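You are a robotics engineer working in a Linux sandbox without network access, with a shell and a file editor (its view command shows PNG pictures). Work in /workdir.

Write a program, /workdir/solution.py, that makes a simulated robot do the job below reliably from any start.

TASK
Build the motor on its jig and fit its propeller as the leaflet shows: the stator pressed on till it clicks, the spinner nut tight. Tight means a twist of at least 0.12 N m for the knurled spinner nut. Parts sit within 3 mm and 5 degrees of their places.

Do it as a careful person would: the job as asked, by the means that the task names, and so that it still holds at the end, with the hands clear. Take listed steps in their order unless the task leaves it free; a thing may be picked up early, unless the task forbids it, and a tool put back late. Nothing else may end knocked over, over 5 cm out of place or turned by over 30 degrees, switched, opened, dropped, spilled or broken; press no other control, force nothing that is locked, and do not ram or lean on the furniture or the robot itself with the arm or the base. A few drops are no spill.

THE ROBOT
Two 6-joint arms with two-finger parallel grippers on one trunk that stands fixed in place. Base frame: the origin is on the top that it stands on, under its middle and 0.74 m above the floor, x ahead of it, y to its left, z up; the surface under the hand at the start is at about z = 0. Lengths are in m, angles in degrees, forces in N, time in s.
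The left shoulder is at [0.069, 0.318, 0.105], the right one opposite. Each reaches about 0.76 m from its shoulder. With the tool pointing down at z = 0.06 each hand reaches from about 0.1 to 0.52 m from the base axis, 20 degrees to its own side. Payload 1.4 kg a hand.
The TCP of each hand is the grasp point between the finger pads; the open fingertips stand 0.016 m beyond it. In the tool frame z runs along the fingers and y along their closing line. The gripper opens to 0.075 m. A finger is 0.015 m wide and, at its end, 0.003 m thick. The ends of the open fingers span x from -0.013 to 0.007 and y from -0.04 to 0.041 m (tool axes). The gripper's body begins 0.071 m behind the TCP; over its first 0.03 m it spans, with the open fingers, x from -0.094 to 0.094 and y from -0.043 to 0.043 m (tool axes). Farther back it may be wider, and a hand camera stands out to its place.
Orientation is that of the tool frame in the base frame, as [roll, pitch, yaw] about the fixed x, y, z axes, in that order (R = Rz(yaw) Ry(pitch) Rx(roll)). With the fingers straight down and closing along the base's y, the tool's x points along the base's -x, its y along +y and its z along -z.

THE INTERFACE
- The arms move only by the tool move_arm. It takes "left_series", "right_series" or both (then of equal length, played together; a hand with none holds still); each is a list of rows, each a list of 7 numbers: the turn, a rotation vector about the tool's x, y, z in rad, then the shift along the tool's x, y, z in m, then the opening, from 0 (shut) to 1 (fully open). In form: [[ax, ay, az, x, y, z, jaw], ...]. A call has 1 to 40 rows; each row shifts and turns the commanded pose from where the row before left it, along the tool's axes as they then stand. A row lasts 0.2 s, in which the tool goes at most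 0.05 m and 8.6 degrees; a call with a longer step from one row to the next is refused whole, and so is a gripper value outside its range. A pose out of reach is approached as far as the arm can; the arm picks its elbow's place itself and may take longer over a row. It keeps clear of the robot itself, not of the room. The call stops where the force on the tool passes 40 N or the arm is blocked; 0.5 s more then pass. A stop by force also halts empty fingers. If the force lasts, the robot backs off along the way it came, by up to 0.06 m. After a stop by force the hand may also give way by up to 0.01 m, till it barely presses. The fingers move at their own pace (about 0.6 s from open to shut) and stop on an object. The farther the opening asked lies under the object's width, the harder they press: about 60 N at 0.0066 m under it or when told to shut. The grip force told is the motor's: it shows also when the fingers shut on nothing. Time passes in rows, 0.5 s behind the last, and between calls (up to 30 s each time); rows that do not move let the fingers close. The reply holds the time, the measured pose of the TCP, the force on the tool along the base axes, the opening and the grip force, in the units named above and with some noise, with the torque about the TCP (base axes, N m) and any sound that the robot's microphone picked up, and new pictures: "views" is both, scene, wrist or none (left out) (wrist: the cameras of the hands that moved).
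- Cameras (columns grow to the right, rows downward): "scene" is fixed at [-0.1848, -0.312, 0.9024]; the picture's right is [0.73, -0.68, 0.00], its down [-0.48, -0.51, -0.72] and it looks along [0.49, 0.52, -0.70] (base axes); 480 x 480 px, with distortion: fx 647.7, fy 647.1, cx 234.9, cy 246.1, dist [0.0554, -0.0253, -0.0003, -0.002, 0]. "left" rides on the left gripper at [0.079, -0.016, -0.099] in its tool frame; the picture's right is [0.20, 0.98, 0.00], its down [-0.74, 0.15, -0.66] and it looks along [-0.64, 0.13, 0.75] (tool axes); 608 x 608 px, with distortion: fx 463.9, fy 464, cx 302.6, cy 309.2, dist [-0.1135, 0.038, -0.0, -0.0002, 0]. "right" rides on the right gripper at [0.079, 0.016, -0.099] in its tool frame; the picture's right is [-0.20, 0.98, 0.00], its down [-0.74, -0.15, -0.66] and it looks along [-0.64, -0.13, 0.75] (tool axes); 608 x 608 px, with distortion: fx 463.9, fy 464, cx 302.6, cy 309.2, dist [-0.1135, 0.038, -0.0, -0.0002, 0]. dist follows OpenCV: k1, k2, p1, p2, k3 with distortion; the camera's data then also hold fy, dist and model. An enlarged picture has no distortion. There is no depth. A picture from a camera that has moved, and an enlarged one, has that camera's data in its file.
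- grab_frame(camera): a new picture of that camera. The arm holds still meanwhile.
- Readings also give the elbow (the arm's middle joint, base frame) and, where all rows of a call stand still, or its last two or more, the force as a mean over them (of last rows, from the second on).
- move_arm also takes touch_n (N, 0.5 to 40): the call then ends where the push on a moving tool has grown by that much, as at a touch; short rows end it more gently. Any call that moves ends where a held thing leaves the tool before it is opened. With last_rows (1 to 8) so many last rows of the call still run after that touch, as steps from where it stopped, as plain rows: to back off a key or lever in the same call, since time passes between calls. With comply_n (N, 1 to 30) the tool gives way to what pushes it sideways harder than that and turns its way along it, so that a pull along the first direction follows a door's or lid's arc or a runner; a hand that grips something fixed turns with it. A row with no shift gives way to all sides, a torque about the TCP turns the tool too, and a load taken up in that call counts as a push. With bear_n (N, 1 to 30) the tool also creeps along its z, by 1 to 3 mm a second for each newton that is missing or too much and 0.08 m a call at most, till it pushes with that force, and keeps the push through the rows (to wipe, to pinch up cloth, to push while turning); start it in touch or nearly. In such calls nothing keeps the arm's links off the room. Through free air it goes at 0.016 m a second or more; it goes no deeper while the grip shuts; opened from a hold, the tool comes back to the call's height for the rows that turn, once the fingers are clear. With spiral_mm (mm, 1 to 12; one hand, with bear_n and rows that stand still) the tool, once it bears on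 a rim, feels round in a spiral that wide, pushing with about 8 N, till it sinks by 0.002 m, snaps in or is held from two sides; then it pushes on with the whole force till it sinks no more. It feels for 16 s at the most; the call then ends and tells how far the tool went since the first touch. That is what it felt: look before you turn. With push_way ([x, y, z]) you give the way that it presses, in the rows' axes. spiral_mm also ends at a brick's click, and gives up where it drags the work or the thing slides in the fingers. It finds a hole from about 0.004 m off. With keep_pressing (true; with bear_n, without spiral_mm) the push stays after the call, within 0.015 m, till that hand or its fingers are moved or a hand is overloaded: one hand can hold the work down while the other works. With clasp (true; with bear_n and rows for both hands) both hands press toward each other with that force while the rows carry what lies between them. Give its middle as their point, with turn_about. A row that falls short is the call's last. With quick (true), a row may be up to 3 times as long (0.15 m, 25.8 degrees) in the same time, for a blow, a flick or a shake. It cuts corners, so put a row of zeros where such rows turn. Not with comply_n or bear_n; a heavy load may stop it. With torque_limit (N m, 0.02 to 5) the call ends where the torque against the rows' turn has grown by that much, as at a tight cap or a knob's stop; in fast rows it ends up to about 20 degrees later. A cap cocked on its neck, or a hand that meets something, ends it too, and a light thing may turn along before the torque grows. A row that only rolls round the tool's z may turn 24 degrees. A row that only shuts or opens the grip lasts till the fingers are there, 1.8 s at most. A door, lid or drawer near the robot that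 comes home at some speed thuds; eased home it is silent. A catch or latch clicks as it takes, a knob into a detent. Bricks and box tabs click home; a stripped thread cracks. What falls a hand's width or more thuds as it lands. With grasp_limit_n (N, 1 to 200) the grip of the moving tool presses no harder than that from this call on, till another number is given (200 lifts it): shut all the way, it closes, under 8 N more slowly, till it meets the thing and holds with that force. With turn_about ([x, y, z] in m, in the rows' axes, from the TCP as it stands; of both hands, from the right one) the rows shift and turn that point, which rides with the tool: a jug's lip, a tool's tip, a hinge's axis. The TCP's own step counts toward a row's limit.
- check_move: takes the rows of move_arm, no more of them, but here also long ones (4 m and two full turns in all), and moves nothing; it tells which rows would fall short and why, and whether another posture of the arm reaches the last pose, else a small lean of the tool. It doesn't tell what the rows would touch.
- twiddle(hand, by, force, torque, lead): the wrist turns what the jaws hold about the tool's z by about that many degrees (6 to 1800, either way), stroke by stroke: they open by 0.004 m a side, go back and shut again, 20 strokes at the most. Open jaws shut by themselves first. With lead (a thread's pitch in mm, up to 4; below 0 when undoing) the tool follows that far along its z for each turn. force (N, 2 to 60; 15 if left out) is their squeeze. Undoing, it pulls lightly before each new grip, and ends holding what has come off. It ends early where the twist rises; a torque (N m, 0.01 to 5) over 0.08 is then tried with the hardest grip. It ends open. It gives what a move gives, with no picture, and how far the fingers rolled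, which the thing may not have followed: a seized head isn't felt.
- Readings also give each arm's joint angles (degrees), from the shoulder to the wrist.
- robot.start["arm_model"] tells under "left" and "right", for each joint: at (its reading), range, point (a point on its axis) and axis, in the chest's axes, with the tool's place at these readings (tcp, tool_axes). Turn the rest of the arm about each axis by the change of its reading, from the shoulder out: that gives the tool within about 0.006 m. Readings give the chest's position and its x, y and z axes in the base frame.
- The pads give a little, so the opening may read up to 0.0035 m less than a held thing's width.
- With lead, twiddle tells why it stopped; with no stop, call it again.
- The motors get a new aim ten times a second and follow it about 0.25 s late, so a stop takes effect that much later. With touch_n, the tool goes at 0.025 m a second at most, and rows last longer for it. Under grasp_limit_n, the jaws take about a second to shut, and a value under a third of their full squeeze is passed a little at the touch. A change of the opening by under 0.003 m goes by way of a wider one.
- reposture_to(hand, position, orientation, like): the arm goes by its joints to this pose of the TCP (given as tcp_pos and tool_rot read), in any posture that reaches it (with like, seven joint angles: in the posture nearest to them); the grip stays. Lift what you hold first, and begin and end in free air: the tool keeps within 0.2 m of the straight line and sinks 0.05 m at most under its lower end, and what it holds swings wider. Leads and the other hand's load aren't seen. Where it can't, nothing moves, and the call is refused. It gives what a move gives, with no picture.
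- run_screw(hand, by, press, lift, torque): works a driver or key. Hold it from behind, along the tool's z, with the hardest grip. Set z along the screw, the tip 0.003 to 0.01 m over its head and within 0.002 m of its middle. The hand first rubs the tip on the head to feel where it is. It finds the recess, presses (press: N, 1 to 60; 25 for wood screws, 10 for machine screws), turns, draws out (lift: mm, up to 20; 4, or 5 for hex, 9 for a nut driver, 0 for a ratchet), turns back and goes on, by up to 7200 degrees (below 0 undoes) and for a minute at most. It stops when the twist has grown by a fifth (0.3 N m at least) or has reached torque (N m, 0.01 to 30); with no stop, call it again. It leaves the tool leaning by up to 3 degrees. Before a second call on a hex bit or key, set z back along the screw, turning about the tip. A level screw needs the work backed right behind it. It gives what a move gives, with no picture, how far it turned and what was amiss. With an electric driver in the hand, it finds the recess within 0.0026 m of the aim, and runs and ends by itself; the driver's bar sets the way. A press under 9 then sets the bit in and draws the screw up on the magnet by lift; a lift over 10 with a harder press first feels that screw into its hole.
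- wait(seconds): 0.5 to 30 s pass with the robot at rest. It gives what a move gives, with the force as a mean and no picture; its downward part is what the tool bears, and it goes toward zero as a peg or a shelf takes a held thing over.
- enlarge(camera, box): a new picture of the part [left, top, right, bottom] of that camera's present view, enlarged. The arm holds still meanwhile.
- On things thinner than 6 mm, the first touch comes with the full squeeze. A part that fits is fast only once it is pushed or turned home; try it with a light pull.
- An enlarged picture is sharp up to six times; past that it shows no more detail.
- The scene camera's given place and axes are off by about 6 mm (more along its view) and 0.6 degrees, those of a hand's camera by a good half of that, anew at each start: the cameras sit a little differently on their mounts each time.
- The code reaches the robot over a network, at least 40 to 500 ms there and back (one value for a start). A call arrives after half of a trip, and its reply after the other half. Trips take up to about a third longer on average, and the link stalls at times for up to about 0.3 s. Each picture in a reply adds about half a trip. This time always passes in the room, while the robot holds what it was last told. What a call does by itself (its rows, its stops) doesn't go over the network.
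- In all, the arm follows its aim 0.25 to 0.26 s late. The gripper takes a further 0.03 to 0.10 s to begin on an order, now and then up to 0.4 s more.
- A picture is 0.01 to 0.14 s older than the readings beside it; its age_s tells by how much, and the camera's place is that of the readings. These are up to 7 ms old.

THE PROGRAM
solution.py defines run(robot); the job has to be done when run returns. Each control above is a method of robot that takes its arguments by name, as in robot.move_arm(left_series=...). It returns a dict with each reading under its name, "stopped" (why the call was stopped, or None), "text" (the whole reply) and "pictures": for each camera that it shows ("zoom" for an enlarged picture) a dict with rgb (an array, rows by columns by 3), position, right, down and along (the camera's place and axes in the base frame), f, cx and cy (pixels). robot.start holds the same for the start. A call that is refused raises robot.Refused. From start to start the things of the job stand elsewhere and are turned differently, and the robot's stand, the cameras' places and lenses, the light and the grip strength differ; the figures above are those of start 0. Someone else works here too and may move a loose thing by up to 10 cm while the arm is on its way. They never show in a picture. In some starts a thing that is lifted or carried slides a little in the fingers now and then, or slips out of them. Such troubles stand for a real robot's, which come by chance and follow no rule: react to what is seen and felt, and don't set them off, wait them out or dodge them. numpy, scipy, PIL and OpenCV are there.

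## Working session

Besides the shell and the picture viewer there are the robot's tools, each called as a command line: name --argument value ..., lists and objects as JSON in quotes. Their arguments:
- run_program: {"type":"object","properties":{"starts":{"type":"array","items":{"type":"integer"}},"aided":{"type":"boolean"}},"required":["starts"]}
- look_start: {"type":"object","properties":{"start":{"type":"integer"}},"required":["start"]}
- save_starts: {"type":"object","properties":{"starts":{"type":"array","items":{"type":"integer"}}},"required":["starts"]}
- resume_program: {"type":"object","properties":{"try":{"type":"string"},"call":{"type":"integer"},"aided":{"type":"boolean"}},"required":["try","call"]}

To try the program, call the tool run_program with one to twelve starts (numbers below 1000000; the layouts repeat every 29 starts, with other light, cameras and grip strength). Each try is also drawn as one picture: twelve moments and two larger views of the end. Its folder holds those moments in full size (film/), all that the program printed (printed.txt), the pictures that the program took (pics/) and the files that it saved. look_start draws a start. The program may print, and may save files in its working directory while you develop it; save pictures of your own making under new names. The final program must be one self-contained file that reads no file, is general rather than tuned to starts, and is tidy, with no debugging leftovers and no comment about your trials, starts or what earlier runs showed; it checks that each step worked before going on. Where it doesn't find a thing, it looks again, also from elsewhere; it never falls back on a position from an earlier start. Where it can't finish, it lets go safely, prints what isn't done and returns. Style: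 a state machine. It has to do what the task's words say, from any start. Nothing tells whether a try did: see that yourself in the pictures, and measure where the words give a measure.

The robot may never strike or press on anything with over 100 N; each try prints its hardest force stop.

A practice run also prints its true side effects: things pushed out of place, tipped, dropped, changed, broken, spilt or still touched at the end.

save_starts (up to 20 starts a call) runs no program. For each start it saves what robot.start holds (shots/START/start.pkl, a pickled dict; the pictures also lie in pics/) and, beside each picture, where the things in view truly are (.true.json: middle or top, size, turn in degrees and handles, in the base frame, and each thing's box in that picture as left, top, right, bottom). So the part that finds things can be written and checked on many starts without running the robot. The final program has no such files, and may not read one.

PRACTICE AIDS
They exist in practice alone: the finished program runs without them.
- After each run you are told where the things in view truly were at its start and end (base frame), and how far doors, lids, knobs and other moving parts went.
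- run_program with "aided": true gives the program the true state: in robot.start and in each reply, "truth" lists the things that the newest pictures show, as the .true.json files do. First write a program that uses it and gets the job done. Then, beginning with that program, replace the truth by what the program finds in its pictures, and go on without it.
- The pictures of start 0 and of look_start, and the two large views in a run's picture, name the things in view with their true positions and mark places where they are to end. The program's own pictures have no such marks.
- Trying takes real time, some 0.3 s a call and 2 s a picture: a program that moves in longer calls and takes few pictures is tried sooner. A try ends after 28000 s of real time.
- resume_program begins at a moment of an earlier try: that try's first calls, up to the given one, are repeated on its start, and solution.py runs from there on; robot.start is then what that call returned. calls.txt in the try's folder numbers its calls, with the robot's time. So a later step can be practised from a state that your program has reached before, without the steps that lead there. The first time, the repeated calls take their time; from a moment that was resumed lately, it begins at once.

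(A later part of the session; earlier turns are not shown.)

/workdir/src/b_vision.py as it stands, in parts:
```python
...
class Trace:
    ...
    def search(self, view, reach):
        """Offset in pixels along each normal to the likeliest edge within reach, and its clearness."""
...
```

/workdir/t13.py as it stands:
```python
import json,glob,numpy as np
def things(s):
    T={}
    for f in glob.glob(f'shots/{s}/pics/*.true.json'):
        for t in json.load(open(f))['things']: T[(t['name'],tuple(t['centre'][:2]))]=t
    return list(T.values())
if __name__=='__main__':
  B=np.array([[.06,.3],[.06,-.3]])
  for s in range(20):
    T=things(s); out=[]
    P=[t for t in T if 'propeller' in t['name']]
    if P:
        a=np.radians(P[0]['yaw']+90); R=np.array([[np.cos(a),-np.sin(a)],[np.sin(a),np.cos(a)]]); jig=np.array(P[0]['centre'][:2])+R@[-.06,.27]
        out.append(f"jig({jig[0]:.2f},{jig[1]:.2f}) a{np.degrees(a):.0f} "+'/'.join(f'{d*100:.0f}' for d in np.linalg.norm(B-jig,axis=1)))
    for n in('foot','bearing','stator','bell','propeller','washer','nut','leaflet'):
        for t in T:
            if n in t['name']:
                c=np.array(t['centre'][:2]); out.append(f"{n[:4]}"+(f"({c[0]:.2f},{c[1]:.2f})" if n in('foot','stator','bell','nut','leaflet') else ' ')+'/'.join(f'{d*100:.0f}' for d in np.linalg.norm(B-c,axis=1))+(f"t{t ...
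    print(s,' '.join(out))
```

```bash
cd /workdir; sed -n '/== FIT spinner nut/,$p' runs/032_start43/out.txt | grep -v about | cut -c1-230 | head -150
```

```text
 925.3 == FIT spinner nut
 925.3    route right 2 stops to [327.8 -50.4 129.8] crowd 0.02 slack 3.8
 933.7    #220 spinner nut [328.2 -50.2 105.7] tilt [-0.3 -0.1] yaw 134.5 sup 0.92 moved [-0.2  0.3 -0.6]
 933.7    #221 jig with the foot [326.9 -50.7   0.3] tilt [ 0.  -0.2] yaw 0.6 sup 0.82 moved [-1.6  0.2 -0.5]
 933.7    #222 rotor bell [327.4 -51.4  36.7] tilt [-0.2  0.2] yaw -14.9 sup 0.75 moved [-0.3 -0.1  0.1]
 933.7 REL spinner nut [  1.    1.1 105.9] [-0.3  0.1] yaw 43.9 hold [ 0.1 -0.5 24.1] [0.5 1.7] lag [ 0.2  0.6 -0. ] F [-1.9, -2.9, -2.1]
 941.1    #223 spinner nut [327.3 -50.3  97.6] tilt [ 0.1 -0.1] yaw 134.3 sup 0.9 moved [-0.   0.  -0.1]
 941.1    #224 jig with the foot [328.2 -51.4   0.8] tilt [-0.1 -0.3] yaw 0.3 sup 0.8 moved [ 1.3 -0.7  0.5]
 941.1    #225 rotor bell [328.7 -52.1  37.2] tilt [-0.3 -0. ] yaw -15.2 sup 0.79 moved [0.  0.1 0.1]
 941.1 REL spinner nut [-1.2  1.9 97.3] [0.2 0.2] yaw 44.0 hold [ 0.1 -0.4 24.2] [0.5 1.7] lag [-0.1  0.3  0.5] F [1.2, 1.0, 0.6]
 947.4    #226 spinner nut [327.5 -51.4  90.8] tilt [-0.  -0.2] yaw 134.5 sup 0.93 moved [ 0. -0.  0.]
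 947.4    #227 jig with the foot [327.8 -51.5   0.4] tilt [-0.  -0.3] yaw 0.4 sup 0.81 moved [-0.4 -0.  -0.4]
 947.4    #228 rotor bell [328.1 -51.9  36.8] tilt [-0.4  0.3] yaw -15.2 sup 0.81 moved [-0.4  0.2 -0.1]
 947.4 REL spinner nut [-0.2  0.1 91. ] [-0.  0.] yaw 44.1 hold [ 0.1 -0.4 24.1] [0.5 1.7] lag [-0.9  0.6  4.5] F [2.3, 3.2, 6.1]
 958.8    #229 spinner nut [327.5 -52.1  91.5] tilt [-1.1  1.2] yaw -65.1 sup 0.92 moved [-0.2  0.6  1.4]
 958.8    #230 jig with the foot [327.6 -52.1  -0.1] tilt [ 0.2 -0. ] yaw 0.4 sup 0.66 moved [-0.3 -0.7 -0.5]
 958.8    #231 rotor bell [328.1 -52.1  36.3] tilt [-0.4 -0.3] yaw 5.3 sup 0.63 moved [ 0.1  0.3 -0. ]
 958.8 REL spinner nut [-0.1  0.3 92.2] [-1.3  1.2] yaw 24.4 hold [ 0.7 -0.3 22.7] [1.9 1.7] lag [ 0.1 -0.3  0.2] F [0.5, 0.3, 2.0]
 962.9    #232 spinner nut [327.1 -52.3  96.1] tilt [-1.   1.4] yaw -65.1 sup 0.91 moved [-0.   0.   0.1]
 962.9    #233 jig with the foot [327.5 -52.3  -0. ] tilt [0.2 0.1] yaw 0.4 sup 0.66 moved [-0.1 -0.2  0.1]
 962.9    #234 rotor bell [328.5 -53.4  38.4] tilt [-0.2 -0.5] yaw 6.5 sup 0.42 moved [ 0.5 -1.1  2. ]
 962.9 REL spinner nut [-1.3  1.6 94.7] [-1.2  1.4] yaw 24.5 hold [ 0.7 -0.3 22.7] [1.9 1.8] lag [-0.3 -0.4 -3.3] F [-2.2, -1.7, -1.7]
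 966.8 !! TROUBLE FIT the nut has not caught the thread 
 966.8 == RECOVER spinner nut
 970.4 == FIT spinner nut
 970.4    route right 0 stops to [326.9 -51.  128.1] crowd 0.0 slack 4.1
 977.8    #235 spinner nut [323.6 -61.8 113.5] tilt [-1.1  1.9] yaw 133.8 sup 0.92 moved [-0.4  0.4 -1.3]
 977.8    #236 jig with the foot [326.3 -48.   -0.3] tilt [ 0.1 -0.4] yaw 0.6 sup 0.57 moved [-1.2  4.3 -0.3]
 977.8    #237 rotor bell [324.8 -49.6  38.6] tilt [-0.5 -1.1] yaw 7.3 sup 0.29 moved [-2.4 -0.1  0.5]
 977.8 REL spinner nut [ -3.1 -12.8 113.9] [-1.2  2.4] yaw 43.2 hold [ 0.1 -0.4 24. ] [0.8 1.7] lag [-4.  -9.5  9.4] F [-2.5, -6.9, 1.2]
 982.3    reply right  F [-5.2 -6.9 14.1] T [-0.47, 0.16, 0.02] roll -88.7
 987.4    reply right  F [-1.9 -5.  21.7] T [-0.55, 0.35, -0.02] roll -88.0
 987.4    #238 spinner nut [324.2 -57.7 110.9] tilt [-0.6  4.1] yaw 134.0 sup 0.92 moved [ 0.  -0.2  0.2]
 987.4    #239 jig with the foot [325.3 -46.   -3.4] tilt [0.3 0.7] yaw 0.6 sup 0.5 moved [-0.9  2.  -3.1]
 987.4    #240 rotor bell [328.5 -45.   34.8] tilt [-0.3  0.8] yaw -14.6 sup 0.26 moved [ 2.1  1.7 -0.2]
 987.4 REL spinner nut [ -1.8 -13.1 114.2] [-0.9  3.4] yaw 43.4 hold [ 0.3 -0.2 23.8] [0.1 0.8] lag [ -5.7 -17.5  29.1] F [-1.9, -5.0, 21.7]
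 997.0    reply right  F [-4.4 -7.  30.3] T [-0.42, 0.43, 0.0] roll -86.3
 997.0    #241 spinner nut [327.  -54.9 106.1] tilt [-1.   6.3] yaw 133.8 sup 0.92 moved [-0.3 -0.2  0.4]
 997.0    #242 jig with the foot [323.7 -46.3  -8.2] tilt [0.8 1.2] yaw 0.6 sup 0.53 moved [-1.6 -0.3 -4.8]
 997.0    #243 rotor bell [322.5 -49.5  31.5] tilt [1.5 1.6] yaw 27.1 sup 0.27 moved [-2.7 -2.9  1.3]
 997.0 REL spinner nut [  1.6 -11.  114.2] [-1.7  5.1] yaw 43.0 hold [ 0.2  0.1 23.5] [ 1.  -0.7] lag [ -4.7 -24.3  51.5] F [-4.4, -7.0, 30.3]
1003.6    reply right  F [-3.2 -4.8 26.9] T [-0.72, 0.32, -0.1] roll -86.0
1003.6    #244 spinner nut [341.5 -39.3 106.2] tilt [-3.7  6.9] yaw 134.0 sup 0.62 moved [-1.3  0.3 -1.7]
1003.6    #245 jig with the foot [324.1 -46.3  -3.3] tilt [ 0.6 -0.6] yaw 0.6 sup 0.6 moved [0.4 0.  4.9]
1003.6    #246 rotor bell [327.4 -45.2  35.4] tilt [ 0.7 -1.1] yaw -14.2 sup 0.26 moved [2.  2.6 0.4]
1003.6 REL spinner nut [ 16.4   8.  109.7] [-4.2  7.5] yaw 43.4 hold [-1.2  0.6 25.1] [ 0.3 -2.8] lag [ 10.8 -17.3  49.3] F [-3.2, -4.8, 26.9]
1009.5    reply right  F [-2.  -6.5 24.5] T [-0.69, 0.2, -0.08] roll -86.0
1009.5    #247 spinner nut [340.7 -37.3 108. ] tilt [-3.5  6.6] yaw 134.6 sup 0.76 moved [ 0.2 -0.7  1.6]
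1009.5    #248 jig with the foot [323.8 -46.7  -3.4] tilt [ 0.5 -0.5] yaw 0.7 sup 0.64 moved [-0.3 -0.4 -0. ]
1009.5    #249 rotor bell [326.6 -45.3  33.9] tilt [ 0.7 -2. ] yaw 32.7 sup 0.27 moved [ 1.5  2.9 -1.1]
1009.5 REL spinner nut [ 16.1  10.2 111.4] [-4.   7.2] yaw 44.0 hold [-0.4  1.  23.5] [ 1.4 -5.1] lag [20.4 -9.6 45.4] F [-2.0, -6.5, 24.5]
1015.3    reply right  F [-1.1 -3.9 22.9] T [-0.63, 0.15, -0.12] roll -85.8
1015.3    #250 spinner nut [339.4 -34.3 109.7] tilt [-4.7  6.6] yaw 135.1 sup 0.77 moved [ 0.2 -0.7  1.3]
1015.3    #251 jig with the foot [323.4 -47.2  -3. ] tilt [ 0.6 -0.4] yaw 0.7 sup 0.67 moved [-0.4 -0.5  0.3]
1015.3    #252 rotor bell [325.  -50.   34.6] tilt [-0.9 -0.3] yaw -6.9 sup 0.27 moved [ 0.2 -1.4 -0.7]
1015.3 REL spinner nut [ 15.   13.5 112.8] [-5.2  7.1] yaw 44.3 hold [ 0.3  1.3 22.3] [ 0.7 -7.4] lag [29.2  0.4 41.8] F [-1.1, -3.9, 22.9]
1021.1    reply right  F [-1.  -3.  22.3] T [-0.61, 0.01, -0.1] roll -85.9
1021.1    #253 spinner nut [336.7 -29.8 110.5] tilt [-7.1  6.2] yaw 135.5 sup 0.92 moved [ 0.2 -0.3  0.2]
1021.1    #254 jig with the foot [323.5 -47.5  -2.4] tilt [ 0.6 -0.5] yaw 0.6 sup 0.68 moved [ 0.1 -0.3  0.6]
1021.1    #255 rotor bell [326.1 -45.9  35. ] tilt [-0.4 -1.6] yaw -0.6 sup 0.3 moved [ 1.3  3.  -1. ]
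1021.1 REL spinner nut [ 12.2  18.4 112.9] [-7.6  6.7] yaw 44.9 hold [ 0.7  1.4 22.2] [-1.2 -8.6] lag [36.1 13.8 38.4] F [-1.0, -3.0, 22.3]
1027.0    reply right  F [-0.6 -2.7 20.5] T [-0.56, 0.03, -0.1] roll -86.6
1027.0    #256 spinner nut [334.5 -27.7 110.7] tilt [-8.3  3.1] yaw 136.0 sup 0.91 moved [ 0.  -0.   0.1]
1027.0    #257 jig with the foot [326.2 -52.7  -1.8] tilt [ 0.5 -0.6] yaw -0.1 sup 0.3 moved [ 2.7 -5.3  0.6]
1027.0    #258 rotor bell [328.4 -52.3  36.9] tilt [ 0.5 -1.2] yaw 0.1 sup 0.31 moved [0.9 2.  0.3]
1027.0 REL spinner nut [  7.3  26.3 112.2] [-8.7  3.7] yaw -43.9 hold [ 0.7  1.4 22.1] [-1.3 -8.6] lag [41.9 27.8 34.4] F [-0.6, -2.7, 20.5]
1033.9    reply right  F [ 0.   1.4 18.7] T [-0.52, 0.08, -0.05] roll -88.3
1033.9    #259 spinner nut [327.9 -21.2 110.2] tilt [-7.  -1.8] yaw 137.7 sup 0.91 moved [-0.1 -0.   0. ]
1033.9    #260 jig with the foot [325.3 -50.8  -1.9] tilt [ 0.5 -0.2] yaw 0.3 sup 0.55 moved [-0.9  1.9 -0.1]
1033.9    #261 rotor bell [323.6 -53.1  36. ] tilt [ 1.2 -0.4] yaw 12.1 sup 0.32 moved [-2.9 -1.  -0.5]
1033.9 REL spinner nut [  1.8  30.  111.9] [-7.5 -1.5] yaw -42.6 hold [ 0.7  1.4 22. ] [-0.8 -9. ] lag [40.8 50.7 29.9] F [0.0, 1.4, 18.7]
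1041.1    reply right  F [-0.3 -0.3 18. ] T [-0.33, 0.15, -0.02] roll -90.4
1041.1    #262 spinner nut [326.3 -26.  111.1] tilt [-6.6 -5.5] yaw 138.8 sup 0.91 moved [ 0. -0.  0.]
1041.1    #263 jig with the foot [324.4 -53.2  -1.8] tilt [0.6 0.2] yaw 0.4 sup 0.6 moved [-0.9 -2.3  0.1]
1041.1    #264 rotor bell [327.5 -50.9  36.3] tilt [ 1.  -1.9] yaw 0.4 sup 0.32 moved [ 1.7  3.2 -0.3]
1041.1 REL spinner nut [  0.9  26.8 113. ] [-7.2 -5.6] yaw -41.6 hold [ 0.7  1.4 22. ] [-0.8 -9. ] lag [40.6 65.5 28.1] F [-0.3, -0.3, 18.0]
1047.5    reply right  F [-1.7  1.5 19.3] T [-0.2, 0.24, -0.04] roll -92.7
1047.5    #265 spinner nut [326.7 -31.7 110.6] tilt [-6.1 -8.2] yaw 139.9 sup 0.92 moved [-0.  0. -0.]
1047.5    #266 jig with the foot [324.1 -55.1  -2.8] tilt [0.7 0.4] yaw 0.4 sup 0.68 moved [-0.3 -1.9 -1. ]
1047.5    #267 rotor bell [322.9 -56.4  34.5] tilt [ 0.8 -0.7] yaw 5.6 sup 0.33 moved [-2.6 -0.5 -1.1]
1047.5 REL spinner nut [  1.3  22.6 113.6] [-6.9 -8.5] yaw -40.6 hold [ 0.6  1.4 22.1] [-0.7 -9. ] lag [41.6 77.5 27.9] F [-1.7, 1.5, 19.3]
1053.9    reply right  F [-0.6  2.  18.1] T [-0.04, 0.22, 0.05] roll -94.9
1053.9    #268 spinner nut [329.  -38.7 110.6] tilt [ -6.1 -10.6] yaw 140.6 sup 0.93 moved [-0.1 -0.   0.1]
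1053.9    #269 jig with the foot [322.9 -55.8  -3.8] tilt [0.9 0.5] yaw 0.2 sup 0.71 moved [-1.2 -0.7 -1. ]
1053.9    #270 rotor bell [327.1 -55.7  33.9] tilt [0.3 0.7] yaw 5.6 sup 0.31 moved [ 2.6  0.8 -0.7]
1053.9 REL spinner nut [  4.4  16.  114.6] [ -7. -11.] yaw -39.6 hold [ 0.6  1.4 22. ] [-0. -9.] lag [44.7 85.5 28.8] F [-0.6, 2.0, 18.1]
1060.3    reply right  F [-0.8  1.7 18.1] T [-0.05, 0.19, 0.03] roll -95.8
1060.3    #271 spinner nut [331.1 -46.7 110.1] tilt [ -6.5 -11.7] yaw 140.5 sup 0.92 moved [-0.  -0.   0.1]
1060.3    #272 jig with the foot [323.2 -56.6  -5. ] tilt [0.9 0.4] yaw -0.1 sup 0.68 moved [ 0.3 -0.8 -1.2]
1060.3    #273 rotor bell [326.4 -56.4  33. ] tilt [1.1 0.2] yaw 6.3 sup 0.3 moved [ 1.7  1.  -0.3]
1060.3 REL spinner nut [  6.1   9.2 115.2] [ -7.4 -12.1] yaw -39.4 hold [ 0.6  1.4 21.8] [ 0.8 -8.8] lag [49.4 88.5 29.3] F [-0.8, 1.7, 18.1]
1066.5    reply right  F [-1.   1.9 17.2] T [-0.03, 0.09, 0.0] roll -96.3
1066.5    #274 spinner nut [330.6 -49.4 109.3] tilt [ -7.1 -12.5] yaw 140.7 sup 0.92 moved [-0.  0.  0.]
1066.5    #275 jig with the foot [322.8 -57.   -6. ] tilt [1.  0.3] yaw -0.4 sup 0.68 moved [-0.4 -0.4 -1. ]
1066.5    #276 rotor bell [326.8 -57.4  33.3] tilt [ 0.1 -1.8] yaw 11.9 sup 0.33 moved [2.5 0.6 0.9]
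1066.5 REL spinner nut [  5.8   7.1 115.4] [ -8.  -12.8] yaw -38.9 hold [ 0.5  1.4 21.8] [ 1.  -8.7] lag [53.  92.  29.8] F [-1.0, 1.9, 17.2]
1066.5 !! TROUBLE FIT the spinner nut does not slip on 
1066.5 == RECOVER spinner nut
1076.7 == RELAY spinner nut
1076.7    route right 2 stops to [198.7 -38.3  96.8] crowd 0.0 slack 4.0
1084.5    #277 spinner nut [199.9 -40.4  76.3] tilt [-0.9 -0.6] yaw 54.0 sup 0.92 moved [-0.3 -0.2  0.8]
1084.5    route right 0 stops to [138.9  41.9  95.9] crowd 0.0 slack 7.2
1090.3    #278 spinner nut [140.   40.1  74.8] tilt [-0.1 -0.1] yaw 69.0 sup 0.92 moved [-0. -0.  0.]
1090.3    route right 0 stops to [119.7 -57.8  95.9] crowd 0.0 slack 9.5
1096.0    #279 spinner nut [119.7 -59.9  74.9] tilt [-0.  0.] yaw 48.2 sup 0.91 moved [ 0.  0. -0.]
1099.0    reply right  F [-0.3  1.9 27. ] T [-0.07, -0.09, -0.01] roll 24.5
1100.5    reply right stops so far: 1, the hardest at 51 N | stopped in row 3 (right hand): the force on the tool passed its limit at 51 N (the readings are from after the stop); the commanded pose is now the measured one F [-0.3 
1100.5 !! TROUBLE RELAY the right arm was stopped: stopped in row 3 (right hand): the force on the tool passed its limit at 51 N (the readings are from after the stop); the commanded pose is now the measured one 
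1100.5 == RECOVER spinner nut
1102.0    reply right stops so far: 1, the hardest at 51 N F [-0.8 -2.7 -2.7] T [-0.04, -0.04, 0.03] roll 23.7
1104.5    reply right stops so far: 1, the hardest at 51 N F [-0.8  0.1 -2.4] T [0.02, -0.01, 0.02] roll 23.7
1104.5 == RELAY spinner nut
1104.5    route right 4 stops to [ 322.1 -439.5   95.9] crowd 0.0 slack 10.9
1112.6    reply right stops so far: 1, the hardest at 51 N F [-4.3  1.9 -2.9] T [0.0, -0.09, -0.02] roll 6.9
1113.7    reply right stops so far: 1, the hardest at 51 N F [-2.8  1.2 -1.8] T [0.03, 0.0, 0.0] roll 7.0
1114.7    reply right stops so far: 1, the hardest at 51 N F [-2.2  1.3 -2.1] T [0.02, -0.02, -0.01] roll 7.1
1114.7    #280 spinner nut [ 319.4 -440.5   75.5] tilt [0.3 0.2] yaw -36.1 sup 0.91 moved [-0. -0.  0.]
1114.7    route right 0 stops to [ 321.8 -338.9   95.9] crowd 0.0 slack 12.6
1119.4    reply right stops so far: 1, the hardest at 51 N F [ 1.6 -1.3 -0.2] T [0.02, 0.01, -0.02] roll 7.2
1120.4    reply right stops so far: 1, the hardest at 51 N F [ 3.6 -1.  -0.1] T [0.03, -0.04, 0.0] roll 7.3
1120.4    #281 spinner nut [ 322.1 -340.8   74.8] tilt [-0.3  0.1] yaw -16.5 sup 0.9 moved [ 0. -0. -0.]
1120.4    route right 0 stops to [ 342.1 -479.7   95.9] crowd 0.0 slack 9.1
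1125.3    reply right stops so far: 1, the hardest at 51 N F [-4.1  1.6 -2.8] T [-0.05, -0.02, -0.02] roll 6.4
1126.4    reply right stops so far: 1, the hardest at 51 N F [-1.   1.1 -2.1] T [0.03, 0.05, 0.03] roll 6.5
1126.4    #282 spinner nut [ 338.5 -479.6   74.1] tilt [0.4 0. ] yaw -40.3 sup 0.92 moved [-0. -0. -0.]
1129.5    reply right stops so far: 1, the hardest at 51 N F [ 1.7 -1.1 20.3] T [0.08, 0.07, 0.01] roll 6.4
1130.9    reply right stops so far: 1, the hardest at 51 N F [ 0.1  1.4 34.6] T [0.07, -0.01, -0.05] roll 6.4
1133.6    reply right stops so far: 1, the hardest at 51 N F [ 1.7  0.6 28.9] T [0.07, 0.06, -0.01] roll 6.3
1135.3    reply right stops so far: 1, the hardest at 51 N F [ 0.   1.4 19.9] T [0.07, 0.0, 0.01] roll 6.4
1136.6    reply right stops so far: 1, the hardest at 51 N F [-0.7  0.9  7. ] T [0.03, 0.0, 0.0] roll 6.6
1138.0    reply right stops so far: 1, the hardest at 51 N F [ 1.3  0.6 -0.4] T [-0.04, -0.01, -0.02] roll 6.6
1138.0 == INSPECT spinner nut
1138.0    grasp by right direct True roll 50 lean 0 strip 
1138.0    viewpoint cost left 5.4
1138.0    route right 0 stops to [ 325.6 -471.7  124.4] crowd 0.0 slack 6.9
1140.3    reply right stops so far: 1, the hardest at 51 N F [-0.2  0.8 -2.8] T [-0.08, -0.03, -0.01] roll 3.6
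1141.4    reply right stops so far: 1, the hardest at 51 N F [ 2.6 -0.6  2. ] T [-0.04, 0.03, -0.03] roll 2.9
1141.4    #284 spinner nut [ 345.3 -476.6   12.6] tilt [0.6 0.8] yaw -40.1 sup 0.35 moved [ 6.1  3.9 12.6]
1141.4    #285 spinner nut [ 350.8 -476.    10. ] tilt [-0.8  0.6] yaw -40.1 sup 0.34 moved [11.7  4.5 10. ]
1141.4 == FIND spinner nut
1141.4 == INSPECT spinner nut
1141.4    grasp by left direct False roll -20 lean 36 strip 
1141.4    route right 0 stops to [ 305.1 -395.7  290.6] crowd 0.0 slack 2.9
1146.7    reply right stops so far: 1, the hardest at 51 N F [-2.1 -1.1 -2.8] T [-0.03, -0.09, 0.0] roll -0.7
1147.8    reply right stops so far: 1, the hardest at 51 N F [-0.1 -0.6 -1.7] T [0.04, 0.0, -0.01] roll -0.3
1147.8    route left 0 stops to [  97.3 -175.2  115.9] crowd 0.0 slack 4.0
1153.6    reply left stops so far: 1, the hardest at 51 N F [-2.7  7.8 -2.5] T [-0.06, -0.03, 0.0] roll 50.8
1154.7    reply left stops so far: 1, the hardest at 51 N F [ 0.9 -2.   1.8] T [0.02, -0.06, -0.01] roll 51.1
1154.7    #287 spinner nut [  82.5 -219.1  -13. ] tilt [ 0.8 -1.1] yaw 0.0 sup 0.22 moved [ -2.8  -7.  -12.7]
1154.7    #288 spinner nut [  80.3 -214.9   -1.8] tilt [ 1.5 -0.8] yaw 0.0 sup 0.19 moved [-4.9 -2.8 -1.5]
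```

```bash
cd /workdir; grep -c "would meet" runs/032*/out.txt; cat t45.py; cat t40.py; cat t32.py
```

```text
runs/032_start42/out.txt:0
runs/032_start43/out.txt:0
runs/032_start45/out.txt:0
runs/032_start46/out.txt:0
runs/032_start58/out.txt:0
runs/032_start66/out.txt:0
exec(open("t40.py").read().rsplit("if __name__",1)[0])
for s in range(20):
    plan,B,H=setup(s)
    for a in plan.arms: a._tool=plan.berth(a)
    t=time.time(); H.opening=WEDGE_OPENING
    yaw,(lean,f,l)=plan.bracing(H,B); c=plan.jig[:3,3]; dt=time.time()-t
    gap=max(g for g,st in plan.strokes_beside(B,yaw,H.solids(plan.wedge(yaw,-.004))[2:6]) if st==(lean,f,l))
    print(s,mm(c[:2]),B.side,'turn',round((yaw-H.azimuth(c))/DEG),'lean',round(lean/DEG),'window',round((f-yaw)/DEG),round((l-yaw)/DEG),'gap',mm(gap),'slack',round(H.slack(plan.wedge(yaw))),[round(B.slack(plan.on_nut(y,lean))) for y in (f,l)],'low',mm(H.lowest(plan.wedge(yaw))),round(dt,1))
exec(open("t32.py").read().rsplit("if __name__",1)[0])
exec(open('t13.py').read().split("if __name__")[0])
def setup(s):
    T=things(s); P=[t for t in T if 'propeller' in t['name']][0]
    a=np.radians(P['yaw']+90); R=np.array([[np.cos(a),-np.sin(a)],[np.sin(a),np.cos(a)]]); jig=np.array(P['centre'][:2])+R@[-.06,.27]
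    arms=[FakeArm('left'),FakeArm('right')]; plan=Planner(arms); plan.jig=upright(*jig,0,a)
    loc=carry(inverse(plan.jig),CELLS.reshape(-1,3)).reshape(CELLS.shape)
    on=(loc[...,1]>-0.66)&(loc[...,1]<0.75)&(loc[...,0]<0.40)&(loc[...,0]>-0.45)
    b=plan.bench; b.weight[:]=1; b.mat[:]=on; b.bare=on.copy(); b.fence=b.trace_fence()
    L=[t for t in T if 'leaflet' in t['name']]
    plan.T=T; plan.L=L
    B,H=sorted(arms,key=lambda a:apart(a.base,plan.jig[:3,3]))
    return plan,B,H
if __name__=='__main__':
  for s in range(20):
    plan,B,H=setup(s)
    if s in(1,13,4): print(plan.L)
    for a in plan.arms: a._tool=plan.berth(a)
    t=time.time(); H.opening=WEDGE_OPENING
    yaw,(lean,f,l)=plan.bracing(H,B); c=plan.jig[:3,3]
    print(s,mm(c[:2]),B.side,'berth',[round(a.polar(a.tool)[0]/DEG) for a in plan.arms],'turn',round((yaw-H.azimuth(c))/DEG),'lean',round(lean/DEG),'window',round((f-yaw)/DEG),round((l-yaw)/DEG),'slack',round(H.slack(plan.wedge(yaw))),'low',mm(H.lowest(plan.wedge(yaw))),'free',np.round(np.array(plan.free_stroke(B))/DEG),round(time.time()-t,1))
exec(open('dv.py').read())
import re
class FakeArm(Arm):
    def __init__(s,side):
        s.side,s.outward=side,1 if side=='left' else -1; s.base=np.array([0.06,0.3*s.outward,0.105]); s.opening=FULL_OPENING; s.offsets=np.zeros(6)
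        s.mount=pose((0.079,-0.016*s.outward,-0.099),Rotation.from_matrix(np.array([[0.2*s.outward,0.98,0],[-0.74,0.15*s.outward,-0.66],[-0.64,0.13*s.outward,0.75]]).T).as_matrix())
        s.held=s.hold=None; s.parked=True; s._tool=s.raised(20*DEG*s.outward)
        s.lens=View(dict(rgb=np.zeros((608,608,3),np.uint8),f=464,cx=303,cy=309,dist=[-.1135,.038,0,0,0]),s.mount)
    tool=property(lambda s:s._tool)
if __name__=='__main__':
    R=FakeArm('right'); R.opening=0.034
    for r in pickle.load(open('runs/025_start5/mast.pkl','rb')):
        m=re.search(r'\(row (\d+): the arm would meet the robot',r['text'])
        def gaps(p):
            sh,el,gr=R.limbs(p); return [round(MAST.gap(g).min()*1e3) for g in R.hand(p)+gr]
        if m:
            k=int(m.group(1))-1; print('hit',mm(r['poses'][k][:3,3]),gaps(r['poses'][k]),'last ok',gaps(r['poses'][k-1]))
        elif 'every' in r['text']: print('ok',mm(r['poses'][-1][:3,3]),gaps(r['poses'][-1]), np.min([gaps(p) for p in r['poses']],axis=0))
```

```bash
cd /workdir; cat src/c_shapes.py; cat src/a_geom.py | sed -n 1,148p
```

```text
# ---------------------------------------------------------------- the gripper

def fingertips():
    """The outline of the fully open fingertips, in the tool's frame."""
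    shape = Shape(0.4)
    for side in (-1, 1):
        inward = np.array([0.0, -side, 0.0])
        for start, end, outward, weight in (
                ((4.25, 0.0, 14.7), (-4.05, 0.0, 14.7), inward, 2),
                ((-7.05, 0.0, 13.06), (-20.98, 0.05, -2.3), inward, 1),
                ((5.57, 3.18, 12.7), (5.5, 6.06, -3.3), -inward, 1),
                ((5.05, 0.15, 14.7), (5.05, 0.75, 14.7), UP, 5),
                ((5.25, 1.3, 15.2), (5.25, 1.9, 15.2), UP, 5)):
            ends = [(x, side * (37.5 + y), z) for x, y, z in (start, end)]
            shape.line(*ends, -LIGHT, outward, weight)
    return shape


@lru_cache(maxsize=None)
def gripper(opening):
    """What the fingers, so many millimetres apart, and the palm hide from the hand's camera."""
    shape = Shape(1.0).solid(block((-100, 30), (-100, 100), (-110, -64)))
    tip = [(6, -0.3, 15.8), (-6, -0.3, 15.8), (6, 3.5, 15.8), (-6, 3.5, 15.8)]
    knee = [(7.5, -0.3, -12), (-29, -0.3, -12), (7.5, 8.5, -12), (-29, 8.5, -12)]
    root = [(13, 0, -66), (-64, 0, -66), (13, 30, -66), (-64, 30, -66)]
    for side in (-1, 1):
        for corners in (tip + knee, knee + root):
            shape.solid(Hull([(x, side * (opening / 2 + y), z) for x, y, z in corners]))
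    return shape


@lru_cache(maxsize=None)
def hand_sections(opening):
    """Points on the fingertips, fingers, palm, camera and gripper body, in the tool's frame."""
    def fingers(*layers):
        return [(x, side * (opening / 2 + y), z) for z, back, front, thickness in layers
                for x in np.linspace(back, front, 3) for y in (0, thickness) for side in (-1, 1)]

    sections = (fingers((16, -6, 6, 3.5), (2, -17, 7, 6), (-12, -29, 7.5, 8.5)),
                fingers((-12, -29, 7.5, 8.5), (-32, -55, 9, 12), (-52, -92, 10, 16), (-66, -94, 10, 16)),
                [*product((-90, -44, 2), (-43, 0, 43), (-68, -88)), *product((-95,), (-20, 20), (-110,))],
                [*product((70, 100), (-30, 0, 30), (-92, -121)), *product((0, 35), (-14, 14), (-102, -124))],
                np.vstack([ring(32, z, 6) - (44, 0, 0) for z in (-90, -130, -166)]))
    return [np.array(list(points)) * MM for points in sections]


WRIST_HOUSING = np.array([(x, y, z - 166) for x in (-78, -143) for z, y, _ in ring(33, 0, 8)]) * MM

# The room about an arm's plate and first joint that the robot keeps the hand out of.
PEDESTAL = (block((-45, 48), (-117, 117), (0, 63)), Barrel(70, 0, 157))


# ---------------------------------------------------------------- the parts, each with z = 0 at its underside

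def turned(angle, x, y, z):
    c, s = np.cos(angle * DEG), np.sin(angle * DEG)
    return c * x - s * y, s * x + c * y, z


def square(half):
    return [(half, -half), (half, half), (-half, half), (-half, -half)]


def jig_shape():
    shape = Shape(2.5, 90).outline(square(59.7), 6.6, -LIGHT, side=FAR).flank((42, 10), (42, 32), YELLOW)
    shape.circle(42.0, 34.0, YELLOW, side=FAR).circle(42.1, 34.6, LIGHT, side=NEAR, weight=0.5)
    shape.circle(42.0, 8.0, LIGHT, side=NEAR)
    for at in square(49.5):
        shape.circle(3.86, 8.4, LIGHT, at)
    for angle in range(0, 360, 90):
        shape.flank((2.1, 36), (2.1, 41), -YELLOW, turned(angle, 33, 0, 0)[:2])
    shape.band('cream', 0.8, 22, 35).band('cream', 0.8, 37, 35).band('black', 0.35, 53, 7).band('mat', 0.3, 95, 0)
    shape.patches('black', 0.55, [*ring(62, 7, 4, 45), *ring(66, 7, 4, 33), *ring(66, 7, 4, 57)])
    return shape.solid(Barrel(41.5, 8, 33.5), block((-59, 59), (-59, 59), (0, 7)))


def foot_shape(rim=ANY, holes=True):
    shape = Shape(1.5, 90).circle(12.47, 27.65).circle(9.71, 27.05).flank((12.47, 14), (12.47, 26))
    shape.circle(14.5, 11.1, side=FAR).flank((14.5, 5), (14.5, 9))
    for angle in range(0, 360, 90):
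        hole = turned(angle, 33, 0, 0)[:2]
        if holes:
            shape.circle(2.32, 4, ANY, hole, weight=2)
        shape.circle(6.35, 4, rim, hole, (angle - 85, angle + 85)).circle(21.94, 4, rim, arc=(angle + 22, angle + 68))
        shape.line(turned(angle, 22, -6.5, 4), turned(angle, 33, -6.5, 4), rim)
        shape.line(turned(angle, 33, 6.5, 4), turned(angle, 22, 6.5, 4), rim)
    shape.band('steel', 0.7, 18, 4).band('mat', 0.5, 46, 0)
    shape.patches('steel', 0.7, ring(27, 4, 4)).patches('mat', 0.5, ring(33, 0, 4, 45))
    shape.solid(block((-38, 38), (-6, 6), (0, 3.6)), block((-6, 6), (-38, 38), (0, 3.6)))
    return shape.solid(Barrel(12.1, 0, 27.4, 10.2), Barrel(14.1, 0, 10.8, 10.2), Barrel(21.5, 0, 3.6))


def seat_shape():
    """The jig with the foot on it."""
    return jig_shape().include(foot_shape(-YELLOW, holes=False), 35)


def bearing_shape():
    shape = Shape(0.6).circle(7.94, 5.85, WARM).circle(5.37, 5.85, -WARM)
    shape.circle(9.14, 6.25, side=FAR).circle(9.42, 0.58, side=NEAR).flank((9.42, 0.6), (9.42, 5.4))
    return shape.band('seal', 0.5, 6.7, 6).band('mat', 0.2, 32, -5).solid(Barrel(9.2, 0, 5.6, 3.8))


def spacer_shape():
    shape = Shape(0.6).circle(9.39, 7.61, YELLOW, side=FAR).circle(9.39, 0.3, YELLOW, side=NEAR)
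    shape.circle(6.49, 7.61, side=NEAR).flank((9.29, 0.6), (9.29, 7.3), YELLOW)
    return shape.band('brass', 0.5, 7.8, 8).band('backdrop', 0.5, 16, 4).band('mat', 0.2, 32, -5).solid(Barrel(9.1, 0, 7.4, 6.7))


def stator_shape():
    shape = Shape(1.0, 30).circle(14.75, 14, weight=0.5).circle(12.85, 13.95).circle(12.85, 0.45, side=FAR)
    for angle in range(0, 360, 30):
        shape.line(turned(angle, 22.3, -4, 12.26), turned(angle, 22.3, 4, 12.26), side=NEAR)
        shape.line(turned(angle, 20.5, -3, 13.75), turned(angle, 20.5, 3, 13.75), WARM)
        shape.line(turned(angle, 14.95, 2.5, 13.75), turned(angle, 14.95, -2.5, 13.75), WARM)
    shape.band('copper', 0.5, 17.8, 14).band('mat', 0.3, 32, 0)
    return shape.solid(Barrel(20.0, 0, 13.5, 13.2), Barrel(21.9, 1, 12, 13.2))


def bell_shape():
    shape = Shape(1.5, 60).circle(27, 31, side=FAR).circle(27, 19.4, side=NEAR).flank((27, 4), (27, 30))
    shape.circle(11.06, 34.8).flank((3.1, 37), (3.1, 53), WARM, weight=2)
    for angle in range(0, 360, 60):
        shape.circle(4.94, 31, ANY, turned(angle, 17.6, 0, 0)[:2])
    shape.band('teal', 0.7, 24.5, 31).band('mat', 0.2, 40, 0)
    return shape.solid(Barrel(26.6, 3, 30.5), Barrel(10.6, 30, 34.4), Barrel(2.6, 33, 54))


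# Along a blade: distance from the hub's middle, half the chord, and rise of the high edge.
BLADE = ((14, 5.9, 3.5), (48, 12.4, 4.0), (80, 10.7, 2.5), (107, 7.9, 1.26), (118, 6.2, 0.9), (127, 2.0, 0.3))


def blade_edges():
    return [[(end * side * half, end * out, 5 - side * rise) for out, half, rise in BLADE] for end in (-1, 1) for side in (-1, 1)]


def hub_shape():
    """The propeller, as it is measured from close by."""
    shape = Shape(0.6).circle(11.0, 9.9, side=NEAR).circle(3.33, 9.6)
    for arc in ((-45, 45), (135, 225)):
        shape.circle(11.0, 9.7, -LIGHT, arc=arc, side=FAR).circle(10.85, 0.0, -LIGHT, arc=arc, side=NEAR)
    return shape.solid(Barrel(10.5, 0, 9.5, 3.7))


def propeller_shape():
    shape, edges = Shape(2.5, 180).include(hub_shape(), 0), np.array(blade_edges())
    for edge in edges:
        for start, end in zip(edge, edge[1:-1]):
            shape.line(start, end, -LIGHT if abs(end[1]) < 110 else ANY, np.array([np.sign(end[0]), 0.0, 0.0]))
    for end in (-1, 1):
        shape.line((-7, end * 107, 5), (7, end * 107, 5), -LIGHT, np.array([0.0, end, 0.0]), weight=3)
    shape.band('black', 0.7, 7.5, 10).band('mat', 0.3, 55, -10)
    shape.patches('black', 0.85, [(0, y, 5) for y in (-95, -75, -50, -25, 25, 50, 75, 95)])
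    shape.patches('mat', 0.5, list(product((-22, 22), (-95, -60, 60, 95), (5,))))
    return shape.patches('cream', 0.0, [(0, y, 5) for y in (-120, -112, 112, 120)])


def blades_shape():
    """What the propeller hides."""
    edges = np.array(blade_edges())
    return hub_shape().solid(*(Hull(blade[:, k:k + 2].reshape(-1, 3) * (1.15, 1, 1))
                               for blade in (edges[:2], edges[2:]) for k in range(len(BLADE) - 1)))


def washer_shape():
    shape = Shape(0.6).circle(10.98, 4.65, WARM, side=FAR).circle(10.98, 0.37, WARM, side=NEAR)
    shape.circle(3.23, 4.65, side=NEAR).flank((10.9, 0.6), (10.9, 4.4), WARM)
    return shape.band('red', 0.7, 7, 5).band('mat', 0.2, 32, -5).solid(Barrel(10.6, 0, 4.5, 3.7))


def nut_shape():
    shape = Shape(0.8).circle(11, 12, side=NEAR).circle(11, 0.0, side=NEAR).flank((11, 1), (11, 11))
    shape.flank((11, 12), (9.14, 17)).flank((9.14, 17), (7.2, 21.5)).circle(2.0, 26.3)
    shape.band('steel', 0.7, 6, 12).band('mat', 0.75, 24, 8).band('mat', 0.6, 32, 8)
    return shape.solid(Barrel(10.5, 0, 11.5), Barrel(8.5, 11, 17), Barrel(6, 17, 21))


class Kind:
    """A kind of part. It is described in millimetres and degrees.

    level: about where its underside lies before it is used.
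    width, tips: what the fingers span, and the range of heights over its underside at which they may end.
    mouth, catch: the height of its underside as it meets the motor, and how much lower it is surely on its way.
    lean: how far the hand may lean while fitting it.
    clear, blur: the share of its edges that a picture must show, and how far its height may still be misjudged.
    shape, outline, cover: how it looks from close by and from afar, and what it hides.
    """

    def __init__(self, name, shape, radius, height, level=0, width=0, tips=(0, 0), mouth=0, catch=0, lean=0,
                 clear=0.5, blur=1.5, outline=None, cover=None):
        self.name, self.shape, self.outline, self.cover = name, shape, outline or shape, cover or shape
        self.radius, self.height, self.level = radius * MM, height * MM, level * MM
        self.width, self.tips, self.leeway = width * MM, np.mean(tips) * MM, np.ptp(tips) / 2 * MM
        self.mouth, self.catch = mouth * MM, catch * MM
        self.lean, self.clear, self.blur = lean * DEG, clear, blur * MM
        self.skin = np.vstack([ring(radius, 0, 6), ring(radius, height, 6)]) * MM


JIG = Kind('jig', jig_shape(), 70, 43, clear=0.4)
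SEAT = Kind('jig with the foot', seat_shape(), 56, 63, clear=0.3)
FOOT = Kind('motor foot', foot_shape(), 39.5, 28, width=25, tips=(12, 20), mouth=43, catch=3, lean=15)
BEARING = Kind('bearing', bearing_shape(), 9.5, 6, level=10, width=19, tips=(1.7, 3.7), mouth=63, catch=1, lean=9)
SPACER = Kind('brass spacer', spacer_shape(), 9.5, 8, level=10, width=19, tips=(2.2, 5.6), mouth=63, catch=1.3, lean=9)
STATOR = Kind('stator', stator_shape(), 23, 14, width=45, tips=(0, 7), mouth=62.5, catch=1.5, lean=12)
BELL = Kind('rotor bell', bell_shape(), 27, 54.5, width=54, tips=(12, 22), mouth=63, catch=8, lean=15, clear=0.42)
PROPELLER = Kind('propeller', hub_shape(), 11, 10, level=12, width=22, tips=(0, 7), mouth=91.5, catch=4.5, lean=18,
                 blur=4.0, outline=propeller_shape(), cover=blades_shape())
WASHER = Kind('red washer', washer_shape(), 11, 5, level=10, width=22, tips=(0, 2.8), mouth=91.5, catch=3, lean=12)
NUT = Kind('spinner nut', nut_shape(), 11, 26, width=22, tips=(2.5, 9.5), mouth=91.5, lean=12, clear=0.62)
PROPELLER.skin = np.vstack([PROPELLER.skin, np.reshape(blade_edges(), (-1, 3)) * MM])
PARTS = (FOOT, BEARING, SPACER, STATOR, BELL, PROPELLER, WASHER, NUT)
RINGS = (BEARING, SPACER, WASHER)

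# The leaflet's steps, each with the height of the part's underside when it is home.
STEPS = ((FOOT, 0.035), (BEARING, 0.043), (SPACER, 0.049), (BEARING, 0.057), (STATOR, 0.046),
         (BELL, 0.037), (PROPELLER, 0.072), (WASHER, 0.082), (NUT, 0.087))
from contextlib import suppress
from enum import Enum, auto
from functools import cached_property, lru_cache
from itertools import product

import cv2
import numpy as np
from scipy.optimize import least_squares
from scipy.spatial import ConvexHull
from scipy.spatial.transform import Rotation

MM = 1e-3
DEG = np.pi / 180
UP = np.array([0.0, 0.0, 1.0])


# ---------------------------------------------------------------- rigid poses

def pose(position=(0, 0, 0), rotation=None):
    out = np.eye(4)
    out[:3, 3] = position
    if rotation is not None:
        out[:3, :3] = rotation
    return out


def spin(vector):
    return cv2.Rodrigues(np.asarray(vector, float))[0]


def spin_vector(rotation):
    return Rotation.from_matrix(rotation).as_rotvec()


def upright(x, y, z, yaw=0.0):
    return pose((x, y, z), spin(UP * yaw))


def inverse(frame):
    return pose(-frame[:3, :3].T @ frame[:3, 3], frame[:3, :3].T)


def carry(frame, points):
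    return np.asarray(points, float) @ frame[:3, :3].T + frame[:3, 3]


def shifted(frame, offset):
    return pose(frame[:3, 3] + offset, frame[:3, :3])


def unit(vector):
    return vector / (np.linalg.norm(vector, axis=-1, keepdims=True) + 1e-12)


def turn_between(a, b):
    axis = np.cross(a, b)
    return spin(unit(axis) * np.arctan2(np.linalg.norm(axis), np.dot(a, b)))


def wrap(angle, period=2 * np.pi):
    return (angle + period / 2) % period - period / 2


def heading(frame):
    return np.arctan2(frame[1, 0], frame[0, 0])


def tilt_of(frame):
    return np.arccos(np.clip(frame[2, 2], -1, 1))


def apart(a, b):
    """The distance between points as seen from above."""
    return np.linalg.norm(a[..., :2] - b[..., :2], axis=-1)


def level_way(angle):
    return np.array([np.cos(angle), np.sin(angle), 0.0])


def swung(frame, centre, turn):
    """The frame, turned about a point by a rotation vector."""
    return pose(centre, spin(turn)) @ shifted(frame, -centre)


def distance_to_line(points, start, end):
    along = np.clip((points - start) @ (end - start) / ((end - start) @ (end - start)), 0, 1)
    return np.linalg.norm(points - start - along[:, None] * (end - start), axis=1)


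def fingers_down(yaw, lean=0.0):
    """Tool axes with the camera facing along yaw and the fingers leaning that way."""
    return spin(UP * yaw) @ spin((0, -lean, 0)) @ np.diag([-1.0, 1.0, -1.0])


# ---------------------------------------------------------------- kinematics

UPPER_ARM, FOREARM, FOREARM_BEND = 0.264, 0.25224, 13.76 * DEG
SHOULDER_OUT, WRIST_LINK, HAND_LENGTH, FINGER_OFFSET = 0.02, 0.074, 0.1663, 0.044
JOINT_LOW = np.array([-148, -88, 2, -88, -88, -118]) * DEG
JOINT_HIGH = np.array([148, 118, 150, 88, 88, 118]) * DEG


def to_polar(base, tool):
    """Azimuth, radius and height of the wrist about the arm's base; pitch, swing and roll."""
    x, z = tool[:3, 0], tool[:3, 2]
    wrist = tool[:3, 3] - FINGER_OFFSET * x - HAND_LENGTH * z - base
    azimuth = np.arctan2(wrist[1], wrist[0])
    out = np.array([np.cos(azimuth), np.sin(azimuth), 0.0])
    swing = np.arcsin(np.clip(z[1] * out[0] - z[0] * out[1], -1, 1))
    pitch = np.arctan2(z @ out, z[2]) % (2 * np.pi)
    rest = np.cos(pitch) * out - np.sin(pitch) * UP
    roll = np.arctan2(np.linalg.det([z, rest, x]), x @ rest)
    return np.array([azimuth, np.hypot(wrist[0], wrist[1]), wrist[2], pitch, swing, roll])


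def from_polar(base, polar):
    azimuth, radius, height, pitch, swing, roll = polar
    axes = spin(UP * azimuth) @ spin((0, pitch, 0)) @ spin((-swing, 0, 0)) @ spin(UP * roll)
    wrist = base + (radius * np.cos(azimuth), radius * np.sin(azimuth), height)
    return pose(wrist + FINGER_OFFSET * axes[:, 0] + HAND_LENGTH * axes[:, 2], axes)


def polar_joints(polar):
    """Joint angles of a polar pose, and how much farther the arm could stretch."""
    azimuth, radius, height, pitch, swing, roll = polar
    out = radius - SHOULDER_OUT - WRIST_LINK * np.sin(pitch)
    up = height - WRIST_LINK * np.cos(pitch)
    span = np.hypot(out, up)
    bend = np.arccos(np.clip((span ** 2 - UPPER_ARM ** 2 - FOREARM ** 2) / (2 * UPPER_ARM * FOREARM), -1, 1))
    shoulder = np.arctan2(out, up) - np.arctan2(FOREARM * np.sin(bend), UPPER_ARM + FOREARM * np.cos(bend))
    elbow = bend + FOREARM_BEND
    return np.array([azimuth, shoulder, elbow, pitch - shoulder - elbow, swing, roll]), UPPER_ARM + FOREARM - span


def joints_polar(joints):
    azimuth, shoulder, elbow, wrist, swing, roll = joints
    forearm, pitch = shoulder + elbow - FOREARM_BEND, shoulder + elbow + wrist
    radius = SHOULDER_OUT + UPPER_ARM * np.sin(shoulder) + FOREARM * np.sin(forearm) + WRIST_LINK * np.sin(pitch)
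    height = UPPER_ARM * np.cos(shoulder) + FOREARM * np.cos(forearm) + WRIST_LINK * np.cos(pitch)
    return np.array([azimuth, radius, height, pitch, swing, roll])


def polar_slack(polar):
    """Room to the nearest limit, counted in degrees or in millimetres of stretch."""
    joints, stretch = polar_joints(polar + (0, 0, 0.012, 0, 0, 0))
    return min(np.min(joints - JOINT_LOW) / DEG, np.min(JOINT_HIGH - joints) / DEG, stretch / MM)
```

```bash
cd /workdir; python3 - <<'E'
import glob,re,cv2
for s in (58,45,42,46):
    t=open(f'runs/032_start{s}/out.txt').read().split('\n')
    last=0;res=[]
    for l in t:
        m=re.search(r'#(\d+) ',l)
        if m:
            n=int(m.group(1))
            if n>last+1: res.append((last+1,n-1))
            last=n
    print(s,res[:3])
E
cat mont.py
```

```text
58 [(229, 230), (250, 251), (265, 266)]
45 [(270, 271)]
42 [(289, 290), (303, 304), (321, 322)]
46 [(260, 261), (281, 282), (304, 305)]
import sys
from PIL import Image
def mont(files, out, cols=3, scale=1.0):
    ims=[Image.open(f).convert('RGB') for f in files]
    ims=[i.resize((int(i.width*scale),int(i.height*scale)),Image.LANCZOS) for i in ims]
    w=max(i.width for i in ims); h=max(i.height for i in ims)
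    rows=(len(ims)+cols-1)//cols
    M=Image.new('RGB',(w*cols,h*rows))
    for k,i in enumerate(ims): M.paste(i,((k%cols)*w,(k//cols)*h))
    M.save(out)
if __name__=='__main__':
    mont(sys.argv[4:], sys.argv[1], int(sys.argv[2]), float(sys.argv[3]))
```

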